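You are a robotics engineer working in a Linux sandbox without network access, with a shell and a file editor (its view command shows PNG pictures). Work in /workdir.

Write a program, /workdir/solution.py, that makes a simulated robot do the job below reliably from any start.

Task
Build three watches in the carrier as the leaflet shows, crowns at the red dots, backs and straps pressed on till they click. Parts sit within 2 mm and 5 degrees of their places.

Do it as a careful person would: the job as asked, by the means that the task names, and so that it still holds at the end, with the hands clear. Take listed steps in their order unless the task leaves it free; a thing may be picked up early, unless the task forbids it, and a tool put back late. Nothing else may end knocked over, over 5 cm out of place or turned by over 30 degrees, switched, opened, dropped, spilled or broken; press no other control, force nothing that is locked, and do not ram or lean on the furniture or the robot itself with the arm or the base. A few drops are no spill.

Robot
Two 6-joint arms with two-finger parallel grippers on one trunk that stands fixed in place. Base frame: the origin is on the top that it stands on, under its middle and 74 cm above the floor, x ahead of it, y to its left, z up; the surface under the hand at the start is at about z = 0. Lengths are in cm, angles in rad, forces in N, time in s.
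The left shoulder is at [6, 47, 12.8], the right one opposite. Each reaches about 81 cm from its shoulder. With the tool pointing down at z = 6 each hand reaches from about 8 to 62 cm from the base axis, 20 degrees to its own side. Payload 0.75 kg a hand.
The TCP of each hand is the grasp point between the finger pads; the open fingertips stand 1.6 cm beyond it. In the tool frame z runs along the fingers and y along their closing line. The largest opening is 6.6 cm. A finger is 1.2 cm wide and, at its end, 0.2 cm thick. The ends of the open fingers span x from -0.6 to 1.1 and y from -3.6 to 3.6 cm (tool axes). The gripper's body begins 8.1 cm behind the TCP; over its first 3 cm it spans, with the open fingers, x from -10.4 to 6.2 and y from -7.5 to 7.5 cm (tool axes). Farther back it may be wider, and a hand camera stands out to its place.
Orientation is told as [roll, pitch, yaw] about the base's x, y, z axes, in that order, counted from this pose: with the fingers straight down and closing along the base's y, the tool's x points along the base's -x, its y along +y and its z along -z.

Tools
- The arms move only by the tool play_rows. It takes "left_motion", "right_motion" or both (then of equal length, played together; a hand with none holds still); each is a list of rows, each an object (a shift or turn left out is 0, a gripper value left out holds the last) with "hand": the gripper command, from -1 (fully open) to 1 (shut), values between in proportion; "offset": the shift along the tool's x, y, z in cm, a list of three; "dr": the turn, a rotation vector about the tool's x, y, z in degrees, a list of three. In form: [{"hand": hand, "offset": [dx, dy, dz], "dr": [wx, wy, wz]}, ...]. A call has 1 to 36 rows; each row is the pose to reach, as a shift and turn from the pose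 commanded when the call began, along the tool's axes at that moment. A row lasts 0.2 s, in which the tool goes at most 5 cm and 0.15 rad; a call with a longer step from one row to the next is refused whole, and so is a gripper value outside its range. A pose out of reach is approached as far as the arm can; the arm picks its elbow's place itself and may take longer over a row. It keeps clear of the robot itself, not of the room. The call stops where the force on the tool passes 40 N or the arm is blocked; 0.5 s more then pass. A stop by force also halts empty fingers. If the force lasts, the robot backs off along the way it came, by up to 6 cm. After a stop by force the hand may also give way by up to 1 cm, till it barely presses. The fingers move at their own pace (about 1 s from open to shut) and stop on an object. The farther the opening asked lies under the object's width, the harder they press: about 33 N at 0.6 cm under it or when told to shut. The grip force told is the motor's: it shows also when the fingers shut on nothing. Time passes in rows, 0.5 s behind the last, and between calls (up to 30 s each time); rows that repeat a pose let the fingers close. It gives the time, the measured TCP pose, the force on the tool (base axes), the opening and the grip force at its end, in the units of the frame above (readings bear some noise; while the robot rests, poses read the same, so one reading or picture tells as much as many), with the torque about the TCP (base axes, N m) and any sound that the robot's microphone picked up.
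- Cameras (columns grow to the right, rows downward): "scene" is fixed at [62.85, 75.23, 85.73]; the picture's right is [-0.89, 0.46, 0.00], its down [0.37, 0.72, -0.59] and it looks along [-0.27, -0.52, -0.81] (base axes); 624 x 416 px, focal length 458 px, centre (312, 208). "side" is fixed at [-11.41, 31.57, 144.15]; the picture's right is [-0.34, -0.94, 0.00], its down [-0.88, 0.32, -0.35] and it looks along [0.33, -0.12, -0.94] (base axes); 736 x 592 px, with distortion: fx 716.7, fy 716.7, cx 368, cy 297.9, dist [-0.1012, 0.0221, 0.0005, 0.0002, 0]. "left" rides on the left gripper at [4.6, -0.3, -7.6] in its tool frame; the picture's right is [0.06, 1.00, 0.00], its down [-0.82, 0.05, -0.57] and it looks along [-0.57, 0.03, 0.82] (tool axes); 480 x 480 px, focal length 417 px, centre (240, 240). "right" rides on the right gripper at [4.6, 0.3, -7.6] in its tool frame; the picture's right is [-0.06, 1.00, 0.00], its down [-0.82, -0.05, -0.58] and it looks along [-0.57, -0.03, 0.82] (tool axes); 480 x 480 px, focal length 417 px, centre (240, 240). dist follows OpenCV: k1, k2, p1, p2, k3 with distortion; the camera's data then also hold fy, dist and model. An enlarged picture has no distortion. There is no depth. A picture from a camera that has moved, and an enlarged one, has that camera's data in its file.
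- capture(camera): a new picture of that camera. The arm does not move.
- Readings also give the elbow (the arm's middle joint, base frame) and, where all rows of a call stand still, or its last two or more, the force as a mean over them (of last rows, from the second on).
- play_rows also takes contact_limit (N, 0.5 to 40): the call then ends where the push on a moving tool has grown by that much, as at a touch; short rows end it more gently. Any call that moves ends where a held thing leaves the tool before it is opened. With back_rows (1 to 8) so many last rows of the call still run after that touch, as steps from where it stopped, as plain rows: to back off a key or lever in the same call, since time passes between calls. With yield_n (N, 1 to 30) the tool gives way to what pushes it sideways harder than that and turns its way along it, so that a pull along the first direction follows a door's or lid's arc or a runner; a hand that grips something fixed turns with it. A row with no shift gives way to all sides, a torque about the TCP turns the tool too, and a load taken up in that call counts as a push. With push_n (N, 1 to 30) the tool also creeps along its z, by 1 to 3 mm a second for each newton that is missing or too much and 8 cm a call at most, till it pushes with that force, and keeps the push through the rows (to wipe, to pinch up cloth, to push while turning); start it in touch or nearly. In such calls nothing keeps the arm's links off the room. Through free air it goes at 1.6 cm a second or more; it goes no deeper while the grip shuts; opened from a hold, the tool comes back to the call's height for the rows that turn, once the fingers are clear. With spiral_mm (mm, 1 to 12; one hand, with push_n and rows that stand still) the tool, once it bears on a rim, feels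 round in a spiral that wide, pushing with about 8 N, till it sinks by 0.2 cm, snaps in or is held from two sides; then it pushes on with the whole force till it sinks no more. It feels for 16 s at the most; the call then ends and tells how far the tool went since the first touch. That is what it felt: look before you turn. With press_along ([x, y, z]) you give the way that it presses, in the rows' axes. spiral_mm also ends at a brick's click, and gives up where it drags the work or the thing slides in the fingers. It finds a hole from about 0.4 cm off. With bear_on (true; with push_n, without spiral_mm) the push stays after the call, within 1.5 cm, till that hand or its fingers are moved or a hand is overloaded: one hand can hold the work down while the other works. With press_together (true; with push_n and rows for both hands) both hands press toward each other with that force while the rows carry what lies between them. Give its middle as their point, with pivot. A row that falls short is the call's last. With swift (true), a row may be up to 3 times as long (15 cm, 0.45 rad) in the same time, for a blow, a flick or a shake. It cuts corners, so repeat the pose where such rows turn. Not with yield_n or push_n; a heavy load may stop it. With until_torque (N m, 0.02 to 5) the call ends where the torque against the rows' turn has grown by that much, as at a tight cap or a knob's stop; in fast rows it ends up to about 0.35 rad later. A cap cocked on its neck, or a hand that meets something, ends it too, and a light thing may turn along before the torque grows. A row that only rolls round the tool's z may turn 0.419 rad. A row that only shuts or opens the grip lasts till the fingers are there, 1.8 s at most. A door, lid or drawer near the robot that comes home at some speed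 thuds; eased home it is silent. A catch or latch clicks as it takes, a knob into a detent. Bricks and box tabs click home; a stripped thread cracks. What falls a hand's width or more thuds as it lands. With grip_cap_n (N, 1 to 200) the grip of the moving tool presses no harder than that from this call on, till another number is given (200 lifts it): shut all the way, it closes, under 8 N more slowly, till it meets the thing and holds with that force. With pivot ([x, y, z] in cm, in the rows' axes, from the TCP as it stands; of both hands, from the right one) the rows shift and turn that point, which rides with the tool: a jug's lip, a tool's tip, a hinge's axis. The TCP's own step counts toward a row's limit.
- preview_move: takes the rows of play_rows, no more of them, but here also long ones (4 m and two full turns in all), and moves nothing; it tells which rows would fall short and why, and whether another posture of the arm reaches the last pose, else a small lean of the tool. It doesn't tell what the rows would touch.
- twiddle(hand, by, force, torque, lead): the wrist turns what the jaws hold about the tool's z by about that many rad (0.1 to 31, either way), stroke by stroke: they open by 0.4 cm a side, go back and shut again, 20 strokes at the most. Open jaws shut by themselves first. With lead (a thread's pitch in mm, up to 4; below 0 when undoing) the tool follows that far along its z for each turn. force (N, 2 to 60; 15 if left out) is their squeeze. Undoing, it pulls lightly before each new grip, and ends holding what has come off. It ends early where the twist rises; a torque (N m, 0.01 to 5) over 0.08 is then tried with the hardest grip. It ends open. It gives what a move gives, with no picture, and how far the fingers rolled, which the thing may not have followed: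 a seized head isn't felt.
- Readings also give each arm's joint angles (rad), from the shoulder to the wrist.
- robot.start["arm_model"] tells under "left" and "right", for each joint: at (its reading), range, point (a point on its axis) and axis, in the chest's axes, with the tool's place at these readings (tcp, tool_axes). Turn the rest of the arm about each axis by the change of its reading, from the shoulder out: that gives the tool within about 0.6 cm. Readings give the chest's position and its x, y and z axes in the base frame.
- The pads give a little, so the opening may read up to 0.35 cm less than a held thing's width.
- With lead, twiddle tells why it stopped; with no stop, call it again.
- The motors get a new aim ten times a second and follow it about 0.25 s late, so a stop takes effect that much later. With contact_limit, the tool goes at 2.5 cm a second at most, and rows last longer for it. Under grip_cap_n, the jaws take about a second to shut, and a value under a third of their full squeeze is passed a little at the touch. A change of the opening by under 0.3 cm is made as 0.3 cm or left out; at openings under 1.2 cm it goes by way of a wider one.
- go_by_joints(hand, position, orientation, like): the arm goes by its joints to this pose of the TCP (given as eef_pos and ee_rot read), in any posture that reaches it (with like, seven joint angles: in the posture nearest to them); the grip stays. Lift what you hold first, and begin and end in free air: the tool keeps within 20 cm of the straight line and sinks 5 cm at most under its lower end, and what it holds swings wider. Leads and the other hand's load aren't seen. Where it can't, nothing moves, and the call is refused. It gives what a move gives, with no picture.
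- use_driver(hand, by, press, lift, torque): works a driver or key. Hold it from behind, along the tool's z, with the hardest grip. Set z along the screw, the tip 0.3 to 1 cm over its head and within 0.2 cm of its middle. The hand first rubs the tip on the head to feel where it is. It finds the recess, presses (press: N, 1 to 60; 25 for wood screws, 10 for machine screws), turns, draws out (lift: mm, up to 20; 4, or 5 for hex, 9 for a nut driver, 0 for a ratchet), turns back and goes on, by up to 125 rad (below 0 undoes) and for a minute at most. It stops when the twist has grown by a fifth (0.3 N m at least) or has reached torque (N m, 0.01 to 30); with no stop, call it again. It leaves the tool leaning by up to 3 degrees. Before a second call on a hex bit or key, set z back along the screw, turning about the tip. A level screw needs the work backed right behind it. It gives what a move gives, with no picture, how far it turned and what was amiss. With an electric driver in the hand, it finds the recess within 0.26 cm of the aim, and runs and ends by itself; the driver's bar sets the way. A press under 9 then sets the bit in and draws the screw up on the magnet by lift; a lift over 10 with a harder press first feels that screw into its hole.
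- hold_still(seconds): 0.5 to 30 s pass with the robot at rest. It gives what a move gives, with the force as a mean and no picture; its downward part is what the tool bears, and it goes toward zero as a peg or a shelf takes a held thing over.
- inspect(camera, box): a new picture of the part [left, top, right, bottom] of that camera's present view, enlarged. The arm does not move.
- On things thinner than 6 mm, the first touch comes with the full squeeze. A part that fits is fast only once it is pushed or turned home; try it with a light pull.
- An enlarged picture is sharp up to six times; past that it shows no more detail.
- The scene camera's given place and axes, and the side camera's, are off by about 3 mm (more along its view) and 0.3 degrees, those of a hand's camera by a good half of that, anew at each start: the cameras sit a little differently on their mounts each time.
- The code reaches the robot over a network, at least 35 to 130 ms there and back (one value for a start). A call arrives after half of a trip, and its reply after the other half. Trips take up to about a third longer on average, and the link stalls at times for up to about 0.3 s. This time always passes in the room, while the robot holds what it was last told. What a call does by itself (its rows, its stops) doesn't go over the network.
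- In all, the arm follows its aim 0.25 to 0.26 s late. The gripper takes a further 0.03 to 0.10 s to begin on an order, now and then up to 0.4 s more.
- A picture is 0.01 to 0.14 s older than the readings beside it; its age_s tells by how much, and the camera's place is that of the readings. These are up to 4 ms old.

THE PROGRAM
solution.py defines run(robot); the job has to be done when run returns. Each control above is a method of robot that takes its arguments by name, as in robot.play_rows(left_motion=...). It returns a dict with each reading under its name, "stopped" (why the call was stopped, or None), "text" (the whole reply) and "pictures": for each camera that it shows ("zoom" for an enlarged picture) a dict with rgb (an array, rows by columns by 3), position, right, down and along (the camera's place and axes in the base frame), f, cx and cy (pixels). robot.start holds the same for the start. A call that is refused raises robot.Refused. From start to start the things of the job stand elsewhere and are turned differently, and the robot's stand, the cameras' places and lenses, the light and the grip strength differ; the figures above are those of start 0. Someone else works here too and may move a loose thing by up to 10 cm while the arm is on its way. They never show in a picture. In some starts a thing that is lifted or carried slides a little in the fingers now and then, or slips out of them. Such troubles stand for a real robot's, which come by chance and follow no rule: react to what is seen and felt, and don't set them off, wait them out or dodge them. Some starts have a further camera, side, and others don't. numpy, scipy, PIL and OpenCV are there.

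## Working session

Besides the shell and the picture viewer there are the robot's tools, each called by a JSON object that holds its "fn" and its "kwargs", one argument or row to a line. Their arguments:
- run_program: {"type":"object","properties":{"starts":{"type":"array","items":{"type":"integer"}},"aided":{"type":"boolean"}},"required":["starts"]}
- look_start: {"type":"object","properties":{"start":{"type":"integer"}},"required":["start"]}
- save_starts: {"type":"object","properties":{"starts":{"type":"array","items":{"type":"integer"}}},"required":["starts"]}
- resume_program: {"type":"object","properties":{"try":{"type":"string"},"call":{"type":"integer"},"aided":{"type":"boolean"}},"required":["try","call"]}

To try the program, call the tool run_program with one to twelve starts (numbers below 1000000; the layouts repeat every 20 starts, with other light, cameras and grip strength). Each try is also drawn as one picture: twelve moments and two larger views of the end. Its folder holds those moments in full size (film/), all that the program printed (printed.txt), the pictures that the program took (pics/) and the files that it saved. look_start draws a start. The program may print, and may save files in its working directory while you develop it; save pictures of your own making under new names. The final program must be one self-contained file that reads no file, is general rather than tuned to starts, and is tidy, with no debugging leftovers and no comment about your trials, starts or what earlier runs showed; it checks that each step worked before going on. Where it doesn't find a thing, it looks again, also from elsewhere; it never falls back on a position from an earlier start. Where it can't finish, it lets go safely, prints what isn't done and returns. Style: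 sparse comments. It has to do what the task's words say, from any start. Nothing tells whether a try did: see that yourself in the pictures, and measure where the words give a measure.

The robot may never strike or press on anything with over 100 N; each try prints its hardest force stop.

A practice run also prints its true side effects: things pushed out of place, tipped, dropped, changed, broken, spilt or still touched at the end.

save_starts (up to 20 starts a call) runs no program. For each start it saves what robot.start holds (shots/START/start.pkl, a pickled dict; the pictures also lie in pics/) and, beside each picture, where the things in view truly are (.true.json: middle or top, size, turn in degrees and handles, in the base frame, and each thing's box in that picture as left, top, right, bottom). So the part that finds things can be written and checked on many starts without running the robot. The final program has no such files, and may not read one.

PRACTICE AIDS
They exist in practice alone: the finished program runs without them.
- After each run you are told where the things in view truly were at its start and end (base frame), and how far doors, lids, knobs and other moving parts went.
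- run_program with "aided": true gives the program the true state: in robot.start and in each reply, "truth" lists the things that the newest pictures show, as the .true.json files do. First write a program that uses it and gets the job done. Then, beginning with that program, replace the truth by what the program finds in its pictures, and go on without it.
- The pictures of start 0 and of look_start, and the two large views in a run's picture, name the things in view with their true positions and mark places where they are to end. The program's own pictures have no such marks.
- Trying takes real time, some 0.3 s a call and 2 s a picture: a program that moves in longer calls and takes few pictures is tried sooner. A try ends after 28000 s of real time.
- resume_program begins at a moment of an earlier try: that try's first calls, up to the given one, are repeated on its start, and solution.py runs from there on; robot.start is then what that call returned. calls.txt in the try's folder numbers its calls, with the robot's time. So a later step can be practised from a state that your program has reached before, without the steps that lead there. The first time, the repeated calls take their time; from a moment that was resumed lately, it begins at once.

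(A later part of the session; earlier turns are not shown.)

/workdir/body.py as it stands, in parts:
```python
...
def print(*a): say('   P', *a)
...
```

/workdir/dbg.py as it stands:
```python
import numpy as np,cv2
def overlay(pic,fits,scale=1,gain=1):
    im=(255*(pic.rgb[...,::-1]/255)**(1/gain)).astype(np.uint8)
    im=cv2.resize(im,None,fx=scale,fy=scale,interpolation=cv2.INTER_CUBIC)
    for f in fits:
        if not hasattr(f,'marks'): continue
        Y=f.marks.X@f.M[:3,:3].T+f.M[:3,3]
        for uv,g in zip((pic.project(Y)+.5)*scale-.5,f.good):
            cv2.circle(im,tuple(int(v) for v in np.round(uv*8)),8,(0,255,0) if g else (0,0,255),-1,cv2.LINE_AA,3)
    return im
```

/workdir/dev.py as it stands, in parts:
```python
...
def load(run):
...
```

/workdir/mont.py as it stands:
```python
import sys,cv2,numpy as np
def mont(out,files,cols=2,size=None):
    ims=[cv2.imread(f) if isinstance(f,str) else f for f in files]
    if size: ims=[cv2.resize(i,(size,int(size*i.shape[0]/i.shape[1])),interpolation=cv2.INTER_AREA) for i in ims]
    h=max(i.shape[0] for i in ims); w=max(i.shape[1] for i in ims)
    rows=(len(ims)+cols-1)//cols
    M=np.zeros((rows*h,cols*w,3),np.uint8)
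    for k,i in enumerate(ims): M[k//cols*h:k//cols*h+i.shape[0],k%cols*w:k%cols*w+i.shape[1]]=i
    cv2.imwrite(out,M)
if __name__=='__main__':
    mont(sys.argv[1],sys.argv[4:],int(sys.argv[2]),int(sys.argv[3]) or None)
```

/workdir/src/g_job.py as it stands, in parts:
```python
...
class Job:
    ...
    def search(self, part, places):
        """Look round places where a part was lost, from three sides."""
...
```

{"fn": "run_program", "kwargs": {
  "starts": [62,64,65,66,68,69,70,72],
  "aided": true
}}

```text
start 62: the program ran to its end; ended at 2904 s after 1862 calls; force stops 2, the hardest at 40 N; side effects: none; picture: runs/044_start62/film.png
truly, at the start (base frame, cm): black watch case middle [31.7, 29.5, 0.5], turned -97.0 degrees; framed main board middle [51.2, 40.1, 1.5], turned -96.0 degrees; silver watch cell middle [43.6, 41.0, 1.5], turned -96.0 degrees; white watch case middle [25.0, 37.8, 0.5], turned 127.0 degrees; framed main board middle [50.3, 32.7, 1.5], turned -96.0 degrees; silver watch cell middle [42.8, 33.5, 1.5], turned -96.0 degrees; pink watch case middle [16.7, 9.5, 0.5], turned -144.0 degrees; framed main board middle [49.5, 25.2, 1.5], turned -96.0 degrees; silver watch cell middle [41.9, 26.1, 1.5], turned -96.0 degrees; black back cover middle [22.1, -42.5, 1.6], turned -86.0 degrees; black buckle strap middle [34.3, -41.2, 1.4], turned -86.0 degrees; black holed strap middle [35.9, -45.7, 1.3], turned -86.0 degrees; white back cover middle [21.2, -27.5, 1.6], turned -86.0 degrees; white buckle strap middle [33.1, -22.8, 1.4], turned -86.0 degrees; white holed strap middle [34.8, -27.3, 1.3], turned -86.0 degrees; pink back cover middle [21.7, -35.0, 1.6], turned -86.0 degrees
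truly, at the end (base frame, cm): black watch case middle [35.0, 7.9, 1.9], turned -90.0 degrees; white watch case middle [34.7, -0.7, 2.2], turned -106.0 degrees; framed main board middle [38.3, 16.0, 0.2], turned 86.0 degrees; silver watch cell middle [42.8, 33.5, 1.5], turned -96.0 degrees; pink watch case middle [35.0, -8.1, 1.9], turned -91.0 degrees; framed main board middle [35.0, 8.0, 1.9], turned -90.0 degrees; silver watch cell middle [34.7, 8.0, 2.0], turned -91.0 degrees; black back cover middle [35.0, 8.1, 2.6], turned -90.0 degrees; black buckle strap middle [30.8, -24.4, 1.3], turned -89.0 degrees; black holed strap middle [29.7, -3.3, 1.2], turned -93.0 degrees; white back cover middle [34.7, -0.5, 2.8], turned -102.0 degrees; white buckle strap middle [27.1, 0.3, 2.2], turned -72.0 degrees; white holed strap middle [43.2, 4.2, 1.2], turned -89.0 degrees; pink back cover middle [35.0, -8.0, 2.6], turned -91.0 degrees; pink buckle strap middle [28.1, -8.0, 2.2], turned -89.0 degrees; pink holed strap middle [43.3, -8.1, 2.1], turned -91.0 degrees
missing ['board of the white watch', 'cell of the pink watch', 'cell of the white watch', 'buckle strap of the black watch', 'holed strap of the black watch', 'holed strap of the white watch']

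start 64: the program ran to its end; ended at 1177 s after 788 calls; force stops 0; side effects: none; picture: runs/044_start64/film.png
truly, at the start (base frame, cm): black watch case middle [26.4, 26.9, 0.5], turned -66.0 degrees; framed main board middle [46.1, 36.2, 1.5], turned -81.0 degrees; silver watch cell middle [38.6, 35.0, 1.5], turned -81.0 degrees; white watch case middle [27.5, 18.2, 0.5], turned 87.0 degrees; framed main board middle [47.2, 28.8, 1.5], turned -81.0 degrees; silver watch cell middle [39.7, 27.6, 1.5], turned -81.0 degrees; pink watch case middle [21.3, 35.8, 0.5], turned 59.0 degrees; framed main board middle [48.4, 21.4, 1.5], turned -81.0 degrees; silver watch cell middle [40.8, 20.2, 1.5], turned -81.0 degrees; black back cover middle [28.9, -37.4, 1.6], turned -99.0 degrees; black buckle strap middle [41.0, -38.7, 1.4], turned -99.0 degrees; black holed strap middle [41.7, -43.5, 1.3], turned -99.0 degrees; white back cover middle [31.2, -22.6, 1.6], turned -99.0 degrees; white buckle strap middle [43.9, -20.6, 1.4], turned -99.0 degrees; white holed strap middle [44.5, -25.3, 1.3], turned -99.0 degrees; pink back cover middle [30.0, -30.0, 1.6], turned -99.0 degrees
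truly, at the end (base frame, cm): black watch case middle [31.1, 15.3, 1.1], turned 111.0 degrees; framed main board middle [46.1, 36.2, 1.5], turned -81.0 degrees; silver watch cell middle [38.6, 35.0, 1.5], turned -81.0 degrees; white watch case middle [27.3, 18.1, 0.5], turned 84.0 degrees; framed main board middle [34.9, -8.0, 1.9], turned -90.0 degrees; silver watch cell middle [39.7, 27.6, 1.5], turned -81.0 degrees; pink watch case middle [35.0, -8.2, 1.9], turned -90.0 degrees; framed main board middle [48.4, 21.4, 1.5], turned -81.0 degrees; silver watch cell middle [34.6, -8.0, 2.0], turned -91.0 degrees; black back cover middle [28.9, -37.4, 1.6], turned -99.0 degrees; black buckle strap middle [41.1, -38.7, 1.4], turned -99.0 degrees; black holed strap middle [41.7, -43.5, 1.3], turned -99.0 degrees; white back cover middle [31.2, -22.6, 1.6], turned -99.0 degrees; white buckle strap middle [43.9, -20.5, 1.4], turned -99.0 degrees; white holed strap middle [44.5, -25.3, 1.3], turned -99.0 degrees; pink back cover middle [35.0, -8.0, 2.6], turned -90.0 degrees
missing ['case of the black watch', 'case of the white watch', 'board of the black watch', 'board of the white watch', 'cell of the black watch', 'cell of the white watch', 'back of the black watch', 'back of the white watch', 'buckle strap of the pink watch', 'buckle strap of the black watch', 'buckle strap of the white watch', 'holed strap of the black watch', 'holed strap of the white watch']

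start 65: the program ran to its end; ended at 1994 s after 1294 calls; force stops 4, the hardest at 43 N; side effects: none; picture: runs/044_start65/film.png
truly, at the start (base frame, cm): black watch case middle [30.9, 50.4, 0.5], turned 108.0 degrees; framed main board middle [41.9, 35.4, 1.5], turned -82.0 degrees; silver watch cell middle [34.4, 34.3, 1.5], turned -82.0 degrees; white watch case middle [26.1, 21.3, 0.5], turned 179.0 degrees; framed main board middle [42.9, 27.9, 1.5], turned -82.0 degrees; silver watch cell middle [35.4, 26.9, 1.5], turned -82.0 degrees; pink watch case middle [21.3, 33.3, 0.5], turned -114.0 degrees; framed main board middle [44.0, 20.5, 1.5], turned -82.0 degrees; silver watch cell middle [36.4, 19.5, 1.5], turned -82.0 degrees; black back cover middle [23.1, -43.4, 1.6], turned -78.0 degrees; black buckle strap middle [35.0, -40.3, 1.4], turned -78.0 degrees; black holed strap middle [37.2, -44.5, 1.3], turned -78.0 degrees; white back cover middle [20.0, -28.7, 1.6], turned -78.0 degrees; white buckle strap middle [31.2, -22.3, 1.4], turned -78.0 degrees; white holed strap middle [33.4, -26.5, 1.3], turned -78.0 degrees; pink back cover middle [21.6, -36.1, 1.6], turned -78.0 degrees
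truly, at the end (base frame, cm): black watch case middle [29.6, 37.2, 0.9], turned 67.0 degrees; silver watch cell middle [34.4, 34.3, 1.5], turned -82.0 degrees; white watch case middle [30.0, -0.1, 1.9], turned -90.0 degrees; silver watch cell middle [35.4, 26.9, 1.5], turned -82.0 degrees; pink watch case middle [30.1, -8.1, 1.9], turned -90.0 degrees; framed main board middle [30.1, 0.1, 1.9], turned -90.0 degrees; silver watch cell middle [29.7, 0.0, 2.0], turned -90.0 degrees; black back cover middle [23.1, -43.4, 1.6], turned -78.0 degrees; black buckle strap middle [35.0, -40.3, 1.4], turned -78.0 degrees; black holed strap middle [37.2, -44.5, 1.3], turned -78.0 degrees; white back cover middle [30.0, 0.0, 2.6], turned -90.0 degrees; white buckle strap middle [29.8, -13.9, 0.6], turned -87.0 degrees; white holed strap middle [38.3, 0.0, 2.1], turned -90.0 degrees; pink back cover middle [30.0, -7.3, 3.0], turned -91.0 degrees; pink buckle strap middle [23.2, -8.1, 2.2], turned -89.0 degrees; pink holed strap middle [38.3, -8.0, 2.1], turned -90.0 degrees
missing ['case of the black watch', 'board of the pink watch', 'board of the black watch', 'cell of the pink watch', 'cell of the black watch', 'back of the pink watch', 'back of the black watch', 'buckle strap of the black watch', 'buckle strap of the white watch', 'holed strap of the black watch']

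start 66: the program ran to its end; ended at 1834 s after 1115 calls; force stops 4, the hardest at 45 N; side effects: none; picture: runs/044_start66/film.png
truly, at the start (base frame, cm): black watch case middle [21.8, 32.2, 0.5], turned 137.0 degrees; framed main board middle [48.6, 34.4, 1.5], turned -85.0 degrees; silver watch cell middle [41.0, 33.7, 1.5], turned -85.0 degrees; white watch case middle [26.5, 21.2, 0.5], turned 130.0 degrees; framed main board middle [49.2, 26.9, 1.5], turned -85.0 degrees; silver watch cell middle [41.6, 26.3, 1.5], turned -85.0 degrees; pink watch case middle [27.6, 40.2, 0.5], turned -86.0 degrees; framed main board middle [49.9, 19.4, 1.5], turned -85.0 degrees; silver watch cell middle [42.3, 18.8, 1.5], turned -85.0 degrees; black back cover middle [27.2, -41.3, 1.6], turned -74.0 degrees; black buckle strap middle [38.7, -37.3, 1.4], turned -74.0 degrees; black holed strap middle [41.3, -41.4, 1.3], turned -74.0 degrees; white back cover middle [23.0, -26.8, 1.6], turned -74.0 degrees; white buckle strap middle [33.7, -19.6, 1.4], turned -74.0 degrees; white holed strap middle [36.3, -23.7, 1.3], turned -74.0 degrees; pink back cover middle [25.1, -34.1, 1.6], turned -74.0 degrees
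truly, at the end (base frame, cm): black watch case middle [35.0, 7.9, 1.9], turned -90.0 degrees; framed main board middle [48.6, 34.4, 1.5], turned -85.0 degrees; silver watch cell middle [41.0, 33.7, 1.5], turned -85.0 degrees; white watch case middle [35.0, -0.2, 1.9], turned -90.0 degrees; framed main board middle [35.0, -0.1, 1.9], turned -90.0 degrees; silver watch cell middle [34.6, 8.0, 2.0], turned -91.0 degrees; pink watch case middle [27.6, 40.2, 0.5], turned -86.0 degrees; framed main board middle [34.9, 8.0, 1.9], turned -90.0 degrees; silver watch cell middle [35.4, 4.1, 1.2], turned 92.0 degrees; black back cover middle [35.0, 8.1, 2.6], turned -92.0 degrees; black buckle strap middle [27.3, 8.1, 2.3], turned -89.0 degrees; black holed strap middle [43.3, 8.1, 2.1], turned -90.0 degrees; white back cover middle [35.0, 0.0, 2.6], turned -90.0 degrees; white buckle strap middle [28.0, -0.1, 2.2], turned -89.0 degrees; white holed strap middle [43.2, -0.1, 2.1], turned -90.0 degrees; pink back cover middle [25.1, -34.1, 1.6], turned -74.0 degrees
missing ['case of the pink watch', 'board of the pink watch', 'cell of the pink watch', 'cell of the white watch', 'back of the pink watch', 'buckle strap of the pink watch', 'buckle strap of the black watch', 'holed strap of the pink watch']

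start 68: the program ran to its end; ended at 3870 s after 2797 calls; force stops 7, the hardest at 44 N; side effects: none; picture: runs/044_start68/film.png
truly, at the start (base frame, cm): black watch case middle [30.4, 37.9, 0.5], turned 144.0 degrees; framed main board middle [50.1, 28.8, 1.5], turned -89.0 degrees; silver watch cell middle [42.5, 28.7, 1.5], turned -89.0 degrees; white watch case middle [24.6, 19.2, 0.5], turned 163.0 degrees; framed main board middle [50.2, 21.3, 1.5], turned -89.0 degrees; silver watch cell middle [42.6, 21.2, 1.5], turned -89.0 degrees; pink watch case middle [48.8, 44.1, 0.5], turned 96.0 degrees; framed main board middle [50.2, 13.8, 1.5], turned -89.0 degrees; silver watch cell middle [42.7, 13.7, 1.5], turned -89.0 degrees; black back cover middle [32.6, -48.3, 1.6], turned -66.0 degrees; black buckle strap middle [43.5, -42.7, 1.4], turned -66.0 degrees; black holed strap middle [46.6, -46.3, 1.3], turned -66.0 degrees; white back cover middle [26.4, -34.6, 1.6], turned -66.0 degrees; white buckle strap middle [35.9, -25.9, 1.4], turned -66.0 degrees; white holed strap middle [39.0, -29.5, 1.3], turned -66.0 degrees; pink back cover middle [29.5, -41.4, 1.6], turned -66.0 degrees
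truly, at the end (base frame, cm): black watch case middle [35.0, 2.8, 1.9], turned -90.0 degrees; silver watch cell middle [25.4, 3.0, 1.2], turned -88.0 degrees; white watch case middle [35.0, -5.2, 1.9], turned -90.0 degrees; silver watch cell middle [26.3, 0.2, 1.3], turned -94.0 degrees; pink watch case middle [35.0, -13.1, 1.9], turned -91.0 degrees; framed main board middle [26.6, 0.2, 1.2], turned -94.0 degrees; black back cover middle [35.0, 3.0, 2.6], turned -90.0 degrees; black buckle strap middle [28.1, 3.0, 2.2], turned -90.0 degrees; black holed strap middle [29.0, -1.7, 1.6], turned 93.0 degrees; white back cover middle [35.0, -5.0, 2.6], turned -91.0 degrees; white buckle strap middle [28.0, -5.1, 2.2], turned -90.0 degrees; white holed strap middle [44.0, -5.0, 2.1], turned -90.0 degrees; pink back cover middle [35.0, -13.0, 2.6], turned -91.0 degrees; pink buckle strap middle [28.8, -12.9, 2.4], turned -90.0 degrees; pink holed strap middle [43.9, -13.0, 2.1], turned -89.0 degrees; leaflet middle [66.6, -5.0, 13.3], turned -90.0 degrees
missing ['cell of the pink watch', 'cell of the white watch', 'buckle strap of the pink watch', 'holed strap of the pink watch', 'holed strap of the black watch']

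start 69: the program ran to its end; ended at 1630 s after 1093 calls; force stops 1, the hardest at 41 N; side effects: none; picture: runs/044_start69/film.png
truly, at the start (base frame, cm): black watch case middle [60.2, 34.6, 0.5], turned 127.0 degrees; framed main board middle [49.7, 35.5, 1.5], turned -95.0 degrees; silver watch cell middle [42.1, 36.2, 1.5], turned -95.0 degrees; white watch case middle [43.6, 46.4, 0.5], turned -19.0 degrees; framed main board middle [49.1, 28.1, 1.5], turned -95.0 degrees; silver watch cell middle [41.5, 28.7, 1.5], turned -95.0 degrees; pink watch case middle [29.0, 41.1, 0.5], turned -128.0 degrees; framed main board middle [48.5, 20.6, 1.5], turned -95.0 degrees; silver watch cell middle [41.0, 21.2, 1.5], turned -95.0 degrees; black back cover middle [23.8, -38.9, 1.6], turned -115.0 degrees; black buckle strap middle [35.2, -43.5, 1.4], turned -115.0 degrees; black holed strap middle [34.5, -48.2, 1.3], turned -115.0 degrees; white back cover middle [30.1, -25.3, 1.6], turned -115.0 degrees; white buckle strap middle [42.9, -26.8, 1.4], turned -115.0 degrees; white holed strap middle [42.2, -31.5, 1.3], turned -115.0 degrees; pink back cover middle [27.0, -32.1, 1.6], turned -115.0 degrees
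truly, at the end (base frame, cm): black watch case middle [60.2, 34.6, 0.5], turned 128.0 degrees; framed main board middle [35.0, -0.1, 1.9], turned -90.0 degrees; silver watch cell middle [42.1, 36.2, 1.5], turned -95.0 degrees; white watch case middle [35.0, -0.2, 1.9], turned -90.0 degrees; framed main board middle [35.0, -8.0, 1.9], turned -90.0 degrees; silver watch cell middle [34.6, -0.1, 2.0], turned -90.0 degrees; pink watch case middle [35.0, -8.2, 1.9], turned -91.0 degrees; framed main board middle [38.9, 5.5, 1.6], turned -71.0 degrees; silver watch cell middle [34.6, -8.0, 2.0], turned -91.0 degrees; black back cover middle [23.8, -38.9, 1.6], turned -115.0 degrees; black buckle strap middle [35.2, -43.5, 1.4], turned -115.0 degrees; black holed strap middle [34.5, -48.2, 1.3], turned -115.0 degrees; white back cover middle [35.0, 0.0, 2.6], turned -90.0 degrees; white buckle strap middle [28.1, 0.0, 2.2], turned -90.0 degrees; white holed strap middle [43.3, 0.0, 2.1], turned -89.0 degrees; pink back cover middle [35.3, -14.8, 0.6], turned 86.0 degrees
missing ['case of the black watch', 'board of the black watch', 'cell of the black watch', 'back of the pink watch', 'back of the black watch', 'buckle strap of the black watch', 'holed strap of the black watch']

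start 70: the program ran to its end; ended at 3142 s after 2172 calls; force stops 3, the hardest at 42 N; side effects: none; picture: runs/044_start70/film.png
truly, at the start (base frame, cm): black watch case middle [19.0, 26.4, 0.5], turned -119.0 degrees; framed main board middle [50.1, 35.3, 1.5], turned -89.0 degrees; silver watch cell middle [42.5, 35.2, 1.5], turned -89.0 degrees; white watch case middle [32.1, 22.0, 0.5], turned 77.0 degrees; framed main board middle [50.2, 27.8, 1.5], turned -89.0 degrees; silver watch cell middle [42.6, 27.7, 1.5], turned -89.0 degrees; pink watch case middle [30.8, 35.1, 0.5], turned -137.0 degrees; framed main board middle [50.4, 20.3, 1.5], turned -89.0 degrees; silver watch cell middle [42.8, 20.2, 1.5], turned -89.0 degrees; black back cover middle [26.2, -36.5, 1.6], turned -100.0 degrees; black buckle strap middle [38.4, -38.0, 1.4], turned -100.0 degrees; black holed strap middle [38.9, -42.8, 1.3], turned -100.0 degrees; white back cover middle [28.9, -21.7, 1.6], turned -100.0 degrees; white buckle strap middle [41.7, -19.9, 1.4], turned -100.0 degrees; white holed strap middle [42.2, -24.7, 1.3], turned -100.0 degrees; pink back cover middle [27.6, -29.1, 1.6], turned -100.0 degrees
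truly, at the end (base frame, cm): black watch case middle [34.9, 7.9, 1.9], turned -90.0 degrees; framed main board middle [34.9, 8.1, 1.9], turned -90.0 degrees; silver watch cell middle [42.5, 35.2, 1.5], turned -89.0 degrees; white watch case middle [35.0, -0.1, 1.9], turned -91.0 degrees; framed main board middle [35.0, -8.0, 1.9], turned -89.0 degrees; silver watch cell middle [42.6, 27.7, 1.5], turned -89.0 degrees; pink watch case middle [35.0, -8.2, 1.9], turned -90.0 degrees; framed main board middle [30.6, 4.1, 1.2], turned 66.0 degrees; silver watch cell middle [34.7, -8.0, 2.0], turned -89.0 degrees; black back cover middle [34.5, 8.1, 2.7], turned -90.0 degrees; black buckle strap middle [28.0, 8.0, 2.2], turned -90.0 degrees; black holed strap middle [43.8, 8.0, 2.3], turned 89.0 degrees; white back cover middle [35.0, 0.0, 2.6], turned -92.0 degrees; white buckle strap middle [28.1, 0.1, 2.2], turned -92.0 degrees; white holed strap middle [43.3, 0.0, 2.1], turned -90.0 degrees; pink back cover middle [35.0, -8.0, 2.6], turned -91.0 degrees
missing ['board of the black watch', 'board of the white watch', 'cell of the black watch', 'cell of the white watch', 'back of the black watch']

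start 72: the program ran to its end; ended at 2363 s after 1647 calls; force stops 1, the hardest at 41 N; side effects: none; picture: runs/044_start72/film.png
truly, at the start (base frame, cm): black watch case middle [34.6, 49.0, 0.5], turned 101.0 degrees; framed main board middle [44.7, 38.8, 1.5], turned -91.0 degrees; silver watch cell middle [37.1, 38.9, 1.5], turned -91.0 degrees; white watch case middle [17.1, 28.4, 0.5], turned -38.0 degrees; framed main board middle [44.6, 31.3, 1.5], turned -91.0 degrees; silver watch cell middle [37.1, 31.4, 1.5], turned -91.0 degrees; pink watch case middle [24.3, 37.0, 0.5], turned -90.0 degrees; framed main board middle [44.6, 23.8, 1.5], turned -91.0 degrees; silver watch cell middle [37.0, 23.9, 1.5], turned -91.0 degrees; black back cover middle [24.5, -35.9, 1.6], turned -92.0 degrees; black buckle strap middle [36.8, -35.6, 1.4], turned -92.0 degrees; black holed strap middle [38.0, -40.2, 1.3], turned -92.0 degrees; white back cover middle [24.9, -20.9, 1.6], turned -92.0 degrees; white buckle strap middle [37.2, -17.2, 1.4], turned -92.0 degrees; white holed strap middle [38.5, -21.8, 1.3], turned -92.0 degrees; pink back cover middle [24.7, -28.4, 1.6], turned -92.0 degrees
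truly, at the end (base frame, cm): black watch case middle [30.0, 12.9, 1.9], turned -90.0 degrees; framed main board middle [44.6, 37.3, 1.3], turned -90.0 degrees; silver watch cell middle [29.6, 13.0, 2.0], turned -90.0 degrees; white watch case middle [30.0, 4.9, 1.9], turned -91.0 degrees; framed main board middle [29.9, 13.0, 1.9], turned -89.0 degrees; silver watch cell middle [37.1, 31.4, 1.5], turned -91.0 degrees; pink watch case middle [30.0, -3.1, 1.9], turned -88.0 degrees; black back cover middle [30.0, 13.0, 2.6], turned -90.0 degrees; black buckle strap middle [23.1, 13.0, 2.2], turned -90.0 degrees; black holed strap middle [38.3, 13.1, 2.1], turned -90.0 degrees; white back cover middle [30.0, 5.0, 2.6], turned -90.0 degrees; white buckle strap middle [23.1, 5.1, 2.2], turned -90.0 degrees; white holed strap middle [38.3, 5.0, 2.1], turned -90.0 degrees; pink back cover middle [30.0, -3.0, 2.6], turned -88.0 degrees; pink buckle strap middle [23.1, -3.2, 2.2], turned -88.0 degrees; pink holed strap middle [38.3, -2.8, 2.1], turned -89.0 degrees
missing ['board of the white watch', 'cell of the white watch']
```

```bash
cd /workdir && cat > dr.py <<'EOF'
import re,sys,glob,ast
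import numpy as np
for d in sorted(glob.glob('runs/%s*'%sys.argv[1])):
    print('==',d); cur=[]
    for l in open(d+'/log.txt'):
        if 'fit p' in l: continue
        cur.append(l)
        if ' INSTALL ' in l or 'GAVE UP' in l:
            txt=''.join(cur); cur=[]
            drops=[]
            for m in re.finditer(r'TRUTH \w+ (.*) trail (.*)',txt):
                tr=ast.literal_eval(m[2]); best=[]
                for e in m[1].split('; '):
                    k=re.match(r'(\w+) (\[.*\]) y(\S+) t(\S+)',e)
                    if k and tr: c=ast.literal_eval(k[2]); best.append((np.hypot(c[0]-tr[0][0],c[1]-tr[0][1]),k[1],c,k[3],k[4]))
                tint=re.search(r'of the (\w+) watch',l)[1]
                best=sorted(b for b in best if b[1] in (tint,'framed','silver'))
                drops.append('d%.0f %s y%s t%s'%(best[0][0],best[0][2],best[0][3][:-2],best[0][4]) if best else '?')
            P=re.findall(r'   P (.*)',txt); ok='True' in l
            if P or not ok: print(l[:12],re.search(r'(\w+)( strap)? of the (\w+)',l).group(1,3),'OK' if ok else 'FAIL','H' if 'HARNESS' in txt else '-','%d troubles'%len(P),' | '.join(drops[:2]))
EOF
python dr.py 044
```

```text
== runs/044_start62
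[ 174 c89] I ('case', 'black') OK H 1 troubles d1 [31.9, 29.4, 0.5] y-96 t0
[ 375 c210]  ('board', 'pink') OK H 1 troubles d3 [26.0, 3.2, 1.2] y-89 t0
[ 467 c270]  ('board', 'black') OK H 1 troubles d5 [38.3, 16.0, 0.2] y86 t180
[ 565 c308]  ('board', 'white') FAIL - 0 troubles 
[ 947 c575]  ('cell', 'pink') FAIL H 9 troubles d5 [28.6, 6.7, 1.7] y-94 t26 | d1 [28.5, 6.9, 1.5] y-90 t16
[1138 c714]  ('back', 'pink') OK H 1 troubles d3 [31.3, -15.5, 0.3] y-89 t0
[1295 c810]  ('back', 'black') OK H 1 troubles d3 [28.3, -5.2, 1.7] y-100 t15
[1444 c897]  ('back', 'white') OK H 2 troubles d2 [21.1, -27.4, 1.6] y-86 t0 | d4 [35.0, -0.1, 2.7] y-86 t0
[1552 c966]  ('buckle', 'pink') OK H 1 troubles d2 [34.1, -31.3, 1.5] y-87 t2
[1730 c1083] ('buckle', 'black') FAIL H 4 troubles d6 [30.8, -24.9, 1.7] y-87 t17 | d2 [30.9, -24.9, 1.7] y-87 t17
[2042 c1286] ('buckle', 'white') OK H 2 troubles d1 [27.5, 0.2, 2.2] y-94 t0
[2150 c1352] ('holed', 'pink') OK H 1 troubles d4 [37.1, -31.8, 1.3] y-87 t0
[2338 c1439] ('holed', 'black') FAIL H 4 troubles d4 [28.8, -4.7, 1.2] y-84 t1 | d0 [28.8, -4.7, 1.2] y-84 t1
[2903 c1862] ('holed', 'white') FAIL H 12 troubles d3 [41.0, -5.8, 2.1] y-77 t13 | d3 [29.1, -3.8, 1.6] y-93 t3
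== runs/044_start64
[ 183 c98] I ('case', 'pink') OK H 1 troubles d2 [32.8, -7.3, 2.3] y-87 t8
[ 297 c153]  ('case', 'black') FAIL H 1 troubles d5 [31.2, 15.9, 1.1] y107 t167
[ 461 c254]  ('case', 'white') FAIL - 5 troubles d1 [27.5, 18.1, 0.5] y87 t0 | d1 [27.4, 18.1, 0.5] y86 t0
[ 592 c337]  ('board', 'pink') OK H 2 troubles d5 [34.1, 13.4, 1.4] y-85 t5
[ 864 c565]  ('cell', 'pink') OK H 3 troubles d5 [35.6, 14.3, 0.7] y-79 t20 | d1 [35.6, 14.3, 0.7] y-79 t20
[1076 c719]  ('buckle', 'pink') FAIL H 4 troubles d3 [33.2, -15.1, 0.3] y-101 t1 | ?
[1177 c788]  ('holed', 'pink') OK H 2 troubles ?
== runs/044_start65
[ 221 c116]  ('case', 'black') FAIL H 4 troubles d8 [29.5, 42.6, 0.5] y96 t0 | d1 [29.5, 42.6, 0.5] y96 t0
[ 267 c142]  ('case', 'white') OK - 1 troubles 
[ 480 c267]  ('board', 'pink') FAIL H 3 troubles d3 [30.0, -8.0, 1.9] y-90 t0 | d3 [30.0, -8.0, 1.9] y-90 t0
[ 570 c323]  ('board', 'white') OK H 2 troubles d4 [37.8, 11.2, 1.2] y-85 t0
[ 711 c439]  ('cell', 'white') OK H 1 troubles d1 [31.1, 4.5, 1.2] y-88 t0
[1074 c682]  ('back', 'pink') FAIL H 1 troubles d4 [32.4, -5.3, 2.3] y-77 t26
[1192 c761]  ('back', 'white') OK H 1 troubles d4 [23.0, -20.4, 0.6] y-72 t11
[1323 c847]  ('buckle', 'pink') OK H 1 troubles d4 [30.1, -23.9, 2.0] y-83 t12
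[1500 c954]  ('buckle', 'white') FAIL H 4 troubles d5 [28.6, -14.9, 0.5] y-97 t8 | d1 [29.8, -13.9, 0.6] y-87 t6
[1868 c1214] ('holed', 'pink') OK H 8 troubles ? | ?
[1994 c1294] ('holed', 'white') OK H 1 troubles d6 [35.6, -19.9, 1.1] y-76 t8
== runs/044_start66
[ 131 c44]   ('case', 'pink') FAIL - 0 troubles 
[ 269 c124]  ('case', 'black') OK H 3 troubles d1 [30.3, 16.0, 0.5] y-135 t0 | d1 [30.3, 16.0, 0.5] y-135 t0
[ 439 c233]  ('board', 'black') OK H 1 troubles d2 [37.1, 9.7, 2.7] y-88 t9
[ 516 c287]  ('board', 'white') OK H 1 troubles d0 [49.2, 27.0, 1.5] y-83 t0
[ 747 c463]  ('cell', 'white') FAIL H 4 troubles d1 [35.4, 4.1, 1.2] y92 t180 | d1 [35.4, 4.1, 1.2] y92 t180
[ 972 c583]  ('back', 'black') OK H 3 troubles d0 [25.7, -3.9, 1.3] y-89 t0 | d0 [25.7, -3.9, 1.3] y-89 t0
[1106 c669]  ('back', 'white') OK H 1 troubles d3 [30.9, -7.4, 2.2] y-93 t12
[1518 c927]  ('buckle', 'black') FAIL H 3 troubles d5 [38.0, -33.1, 1.9] y-76 t1 | d1 [33.0, -14.8, 0.6] y103 t177
[1626 c997]  ('buckle', 'white') OK H 1 troubles d3 [33.6, -18.4, 1.5] y-71 t2
[1765 c1069] ('holed', 'black') OK H 1 troubles d3 [29.9, -7.4, 2.1] y-95 t0
== runs/044_start68
[ 153 c86] I ('case', 'pink') OK H 1 troubles d0 [34.8, 15.9, 0.5] y-20 t0
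[ 405 c233]  ('board', 'pink') OK H 1 troubles d2 [29.1, 2.5, 2.0] y-89 t23
[ 662 c393]  ('board', 'black') OK H 9 troubles d3 [35.4, 3.0, 2.3] y-89 t12
[ 984 c587]  ('cell', 'pink') FAIL H 4 troubles d0 [42.7, 13.6, 1.5] y-89 t0 | d0 [42.7, 13.6, 1.5] y-89 t0
[1536 c1171] ('cell', 'black') OK H 5 troubles d4 [34.6, 3.3, 2.2] y-92 t10 | d1 [25.1, -1.5, 1.4] y-89 t1
[1711 c1302] ('cell', 'white') FAIL H 3 troubles d1 [42.5, 28.7, 1.5] y-89 t0 | d3 [24.8, -0.6, 1.6] y-90 t24
[2091 c1594] ('back', 'pink') OK H 6 troubles d4 [31.7, -29.0, 1.6] y-74 t26 | d1 [25.5, -0.9, 2.1] y-90 t12
[2390 c1803] ('back', 'white') OK H 2 troubles d1 [34.4, -8.2, 2.1] y-109 t26
[2766 c2063] ('buckle', 'pink') FAIL H 3 troubles d1 [39.7, -34.3, 1.4] y-66 t0 | d3 [27.6, -15.2, 1.9] y89 t171
[2872 c2133] ('buckle', 'black') OK - 1 troubles d1 [43.5, -42.7, 1.4] y-66 t0
[3039 c2246] ('buckle', 'white') OK H 2 troubles d6 [31.4, -17.4, 1.5] y-135 t28
[3400 c2489] ('holed', 'pink') FAIL H 7 troubles d5 [42.9, -26.6, 1.1] y-82 t14 | d0 [42.9, -26.6, 1.1] y-81 t14
[3618 c2625] ('holed', 'black') FAIL H 11 troubles d6 [36.6, -19.5, 0.9] y108 t168
[3870 c2797] ('holed', 'white') OK H 3 troubles d5 [40.1, -25.2, 1.2] y-69 t8
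== runs/044_start69
[ 147 c83] I ('case', 'pink') OK H 1 troubles d2 [28.0, 23.4, 0.5] y-109 t0
[ 298 c159]  ('case', 'black') FAIL H 2 troubles d1 [60.2, 34.6, 0.5] y128 t0 | d1 [60.2, 34.6, 0.5] y128 t0
[ 379 c209]  ('case', 'white') OK H 2 troubles d4 [43.4, 45.7, 0.5] y-19 t0
[ 510 c294]  ('board', 'pink') OK H 1 troubles d3 [27.2, -4.6, 1.2] y-89 t0
[ 628 c368]  ('board', 'white') OK H 1 troubles d2 [38.9, 5.5, 1.6] y-71 t163
[ 806 c524]  ('cell', 'pink') OK H 2 troubles d4 [39.6, 19.3, 0.7] y-90 t0 | d1 [39.6, 19.4, 0.7] y-88 t0
[ 920 c625]  ('cell', 'white') OK H 1 troubles d1 [35.2, 4.0, 1.2] y-90 t0
[1014 c679]  ('back', 'pink') FAIL H 1 troubles d3 [35.3, -14.8, 0.6] y86 t164
[1062 c714]  ('back', 'white') OK - 1 troubles 
[1374 c933]  ('buckle', 'pink') OK H 1 troubles d4 [28.0, -10.0, 1.8] y-101 t23
[1531 c1029] ('holed', 'pink') OK H 1 troubles d5 [43.4, -10.2, 1.4] y-86 t6
[1630 c1093] ('holed', 'white') OK H 1 troubles d11 [41.7, -29.5, 1.3] y-115 t0
== runs/044_start70
[ 164 c93] I ('case', 'pink') OK H 1 troubles d2 [30.4, 31.4, 0.5] y-133 t0
[ 288 c170]  ('case', 'white') OK H 1 troubles d1 [32.2, 21.6, 0.5] y75 t0
[ 410 c243]  ('board', 'pink') OK H 1 troubles d5 [50.2, 27.8, 1.5] y-89 t0
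[1235 c905]  ('board', 'black') FAIL H 12 troubles d2 [35.8, 9.6, 2.7] y-88 t0 | d0 [25.4, 4.0, 1.2] y-90 t0
[1362 c975]  ('board', 'white') FAIL H 2 troubles d1 [36.3, 7.9, 2.5] y-93 t17 | d3 [30.3, 4.4, 1.2] y64 t180
[1588 c1157] ('cell', 'pink') OK H 4 troubles d4 [30.1, 2.9, 1.7] y-89 t0 | d0 [30.1, 3.1, 1.7] y-89 t0
[1717 c1245] ('back', 'pink') OK H 1 troubles d5 [29.9, -18.7, 1.4] y-102 t25
[2193 c1574] ('back', 'black') FAIL H 7 troubles d5 [26.4, -34.0, 1.2] y-98 t16 | d1 [28.5, 4.1, 1.7] y-91 t0
[2328 c1666] ('back', 'white') OK H 1 troubles d4 [31.6, -11.5, 1.6] y-114 t16
[2542 c1804] ('buckle', 'black') OK H 1 troubles d5 [36.2, -33.9, 1.8] y-100 t3
[2681 c1891] ('buckle', 'white') OK H 2 troubles d0 [42.2, -20.0, 1.5] y-100 t2 | d0 [42.2, -20.0, 1.5] y-93 t2
[2785 c1955] ('holed', 'pink') OK H 1 troubles ?
[3085 c2136] ('holed', 'black') OK H 2 troubles d6 [41.9, 3.9, 1.3] y95 t180 | d1 [42.1, 4.4, 1.3] y97 t180
== runs/044_start72
[ 298 c193]  ('case', 'white') OK H 1 troubles d0 [28.2, 7.9, 2.1] y-74 t17
[ 432 c287]  ('board', 'pink') OK H 2 troubles d3 [33.9, 1.7, 1.6] y-96 t15
[ 600 c398]  ('board', 'white') FAIL H 4 troubles d3 [44.6, 37.3, 1.3] y-90 t21 | d1 [44.6, 37.3, 1.3] y-90 t21
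[ 775 c575]  ('cell', 'pink') OK H 3 troubles d7 [32.4, 12.6, 2.7] y-91 t7 | d1 [32.4, 12.6, 2.7] y-91 t7
[1019 c758]  ('cell', 'black') OK H 4 troubles d1 [32.5, 12.6, 2.6] y-91 t7 | d1 [32.6, 12.6, 2.6] y-99 t7
[1162 c854]  ('back', 'pink') OK H 2 troubles d1 [24.8, -28.4, 1.6] y-91 t0 | d4 [30.9, -3.8, 2.7] y-86 t0
[1298 c948]  ('back', 'black') OK - 1 troubles 
[1450 c1050] ('back', 'white') OK H 1 troubles d0 [29.3, 0.8, 1.7] y-90 t14
[1558 c1119] ('buckle', 'pink') OK H 1 troubles d2 [27.2, -9.7, 0.5] y-96 t4
[1709 c1217] ('buckle', 'black') OK H 1 troubles d3 [37.6, -35.1, 1.5] y-92 t2
[2176 c1527] ('holed', 'black') OK H 4 troubles d0 [23.2, 0.8, 1.2] y-94 t1 | d1 [23.4, 0.5, 1.2] y-90 t1
[2363 c1647] ('holed', 'white') OK H 2 troubles d8 [37.1, -19.9, 1.3] y-93 t0 | d0 [37.1, -19.9, 1.3] y-93 t0
```

```bash
cd /workdir && cat > ep.sh <<'EOF'
# sh ep.sh RUN_startN FROM TO : the log between two times, without the routine lines
awk -v a=$2 -v b=$3 '{t=substr($0,2,4)+0} t>=a&&t<=b' runs/$1/log.txt | grep -v -E 'fit p|   press |   ! (pick|put|find|servo)|CELL|fingers [0-9.]+ ->|servo True' | sed -E 's/ +/ /g; s/\[ /[/g; s/^\[([0-9]+) c[0-9]+\]/\1/; s/ of the (\w+) watch/ \1/' | cut -c1-${W:-130}
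EOF
sh ep.sh 044_start66 17 131; echo; sh ep.sh 044_start64 297 461; echo;  sh ep.sh 044_start69 147 298
```

```text
18 carrier [35.35 0.31 1.28 -88.71] ['case pink', 'case of the black watch', 'case of the white watch']
100 strays p14 known [38 20] 
106 strays p15 [36 44] 
114 strays p16 known [17 14] 0.89 [26.7 21.47 0.87 131.24] t1
122 strays p17 [17 33] 
131 strays p18 [53 42] 
131 ! GAVE UP case pink too many views black [21.8, 32.2, 0.5] y137.0 t0; white [26.5, 21.2, 0.5] y130.0 t0; pink [27.6, 40.2, 0.5
131 P gave up case pink
131 guess [22.06 32.15 0.54 138.58]

297 strays p51 [17 33] 
297 ! GAVE UP case black too many views black [31.2, 15.9, 1.1] y107.0 t167; white [27.5, 18.2, 0.5] y87.0 t0; pink [35.0, -8.2, 1
297 P gave up case black
297 guess [28.09 18.56 0.36 86.51]
312 FOUND case white [28.03 18.47 -0.22 85.5 ] p52
322 P the case white is not where it was seen
324 TRUTH case black [31.3, 15.7, 1.1] y107.0 t167; white [27.5, 18.1, 0.5] y87.0 t0; pink [35.0, -8.2, 1.9] y-90.0 t0 trail [[28.
327 strays p55 [28. 18.6] 1.46 [27.91 18.56 0.31 85.93] t1
334 strays p56 known [28. 18.6] 1.35 [28.18 18.51 0.93 86. ] t2
339 strays p57 known [28. 18.6] 1.53 [28.25 18.63 0.56 85.76] t2
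339 guess [28.24 18.54 -0.03 85.76]
345 strays p58 known [28.3 18.6] 1.35 [28.13 18.48 0.96 86.16] t2
345 FOUND case white [28.14 18.38 0.37 86.16] p58
358 servo False p63 [0.07 0.05 0.68] [-0.5 -0.6 1.8] r 36
358 P the fingers did not get down round the case white
359 TRUTH case black [31.3, 15.6, 1.1] y107.0 t167; white [27.4, 18.1, 0.5] y86.0 t0; pink [35.0, -8.2, 1.9] y-90.0 t0 trail [[28.
367 strays p64 [28.1 18.5] 1.54 [27.95 18.89 0.44 85.41] t2
374 strays p65 known [28.1 18.5] 1.39 [28.11 18.52 0.88 85.16] t2
380 strays p66 known [28.1 18.5] 1.52 [28.18 18.68 0.53 85.14] t1
380 guess [28.17 18.59 -0.07 85.14]
386 strays p67 [28.2 18.7] 1.46 [27.9 18.61 0.33 84.6 ] t1
386 FOUND case white [27.89 18.51 -0.26 84.6 ] p67
401 servo False p72 [0.14 0.05 0.5 ] [-0.5 -0.4 1.1] r 36
401 P the fingers did not get down round the case white
403 TRUTH case black [31.2, 15.4, 1.1] y109.0 t167; white [27.3, 18.1, 0.5] y85.0 t0; pink [35.0, -8.2, 1.9] y-90.0 t0 trail [[28.
406 strays p73 [27.9 18.6] 1.30 [27.84 18.66 0.44 84.75] t11
414 strays p74 known [27.9 18.6] 1.41 [28.07 18.47 0.89 84.3 ] t2
419 strays p75 known [27.9 18.6] 1.54 [28.09 18.61 0.56 84.36] t1
419 guess [28.07 18.51 -0.03 84.36]
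425 strays p76 known [28.1 18.6] 1.39 [28.03 18.4 0.92 84.38] t1
425 FOUND case white [28.02 18.29 0.33 84.38] p76
439 servo False p81 [0.2 -0.04 0.62] [-0.5 -0.6 1.1] r 36
439 P the fingers did not get down round the case white
441 TRUTH case black [31.2, 15.3, 1.1] y110.0 t167; white [27.3, 18.1, 0.5] y84.0 t0; pink [35.0, -8.2, 1.9] y-90.0 t0 trail [[28.
449 strays p82 [28. 18.4] 1.59 [27.88 18.81 0.39 83.68] t2
456 strays p83 known [28. 18.4] 1.42 [28. 18.46 0.89 83.65] t1
461 strays p84 known [28. 18.4] 1.56 [28.03 18.58 0.53 83.4 ] t1
461 guess [28.02 18.48 -0.06 83.4 ]
461 ! GAVE UP case white too many views black [31.2, 15.3, 1.1] y110.0 t167; white [27.3, 18.1, 0.5] y84.0 t0; pink [35.0, -8.2, 1
461 P gave up case white
461 guess [47.84 29.04 1.53 -81.97]

147 seen p27 case [-0.04 0.04 0.01] [0.3 0.3 -0. ] True
147 put seat
147 INSTALL case pink True real 155 MB 168
147 guess [59.24 35.67 0.19 127.17]
165 FOUND case black [60.06 34.86 0.08 128.09] p28
179 picked case black left heading -0 lean 12 opening 4.56 7.9 [0.09 0. 0.09] [-0. -0.2 0. ]
181 EVENT HARNESS drop []
181 P the left arm was stopped: HARNESS drop
187 TRUTH case black [60.2, 34.6, 0.5] y128.0 t0; white [43.6, 46.4, 0.5] y-19.0 t0; pink [35.0, -8.1, 1.9] y-90.0 t0 trail [[59.0
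194 strays p32 [58.5 35.2] 1.28 [61.15 34.99 0.59 127.93] t4; 0.51 [50.41 35.78 0.81 107.59] t23
204 strays p33 [58.5 35.2] 1.17 [60.33 34.97 0.9 129.35] t2
212 strays p34 [58.5 35.2] 1.05 [60.77 34.94 0.45 128.13] t28
215 strays p35 [57.3 35.3] 0.84 [60.47 34.97 0.99 128.9 ] t4
218 strays p36 [60. 34.9] 1.06 [60.63 34.85 0.79 128.47] t12
222 strays p37 [58.5 35.2] 1.26 [60.9 34.93 0.65 127.87] t4
222 guess [60.99 34.87 0.06 127.87]
227 strays p38 [60.9 35. ] 1.01 [60.62 34.61 0.73 130.12] t25
229 strays p39 [57.3 35.3] 1.28 [60.4 34.76 1.29 127.96] t2
229 guess [60.48 34.65 0.71 127.96]
233 strays p40 [60.4 34.7] 1.13 [60.84 34.79 0.42 128.81] t18
236 strays p41 [60. 34.9] 1.23 [60.41 34.43 1.55 128.47] t3
236 guess [60.47 34.37 0.95 128.47]
240 strays p42 [60.4 34.5] 1.13 [60.92 34.89 0.25 128.78] t19
252 strays p43 [58.5 35.2] 1.18 [60.41 34.84 0.7 129.08] t2; 0.60 [50. 35.32 1.31 -179.16] t22
252 guess [60.49 34.75 0.11 129.08]
270 strays p44 [60.4 34.8] 1.37 [60.27 34.42 0.91 127.86] t23
270 FOUND case black [60.31 34.57 0.33 127.86] p44
278 P the case black is not where it was seen
280 TRUTH case black [60.2, 34.6, 0.5] y128.0 t0; white [43.6, 46.4, 0.5] y-19.0 t0; pink [35.0, -8.1, 1.9] y-90.0 t0 trail [[60.0
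288 strays p47 [60.3 34.4] 1.11 [60.58 34.77 1.06 129.46] t7
298 strays p48 [60.3 34.4] 1.25 [60.48 34.66 0.56 128.85] t2; 0.69 [49.08 35.07 1.05 178.48] t23
298 ! GAVE UP case black too many views black [60.2, 34.6, 0.5] y128.0 t0; white [43.6, 46.4, 0.5] y-19.0 t0; pink [35.0, -8.1, 1.
298 P gave up case black
298 guess [43.61 46.11 0.17 -18.22]
```

```bash
cd /workdir && cat > mp.py <<'EOF'
# python mp.py RUN_startN:n,n,... ... [cols] : montage of raw pictures
from dev import *
ims=[]
for a in sys.argv[2:]:
    r,ns=a.split(':'); pics,_=load(r)
    for n in ns.split(','):
        im=(255*(pics[int(n)]['rgb'][::-1,::-1,::-1]/255)**0.8).astype(np.uint8); im=cv2.resize(im,(480,480))
        cv2.putText(im,r[-2:]+':'+n,(5,20),0,0.6,(255,255,255),2); ims.append(im)
mont('v/a.png',ims,int(sys.argv[1]))
EOF
python mp.py 4 044_start66:3,4,15,17 044_start69:33,34,38,40 044_start64:40,41,52,63
```

```text
(no output)
```

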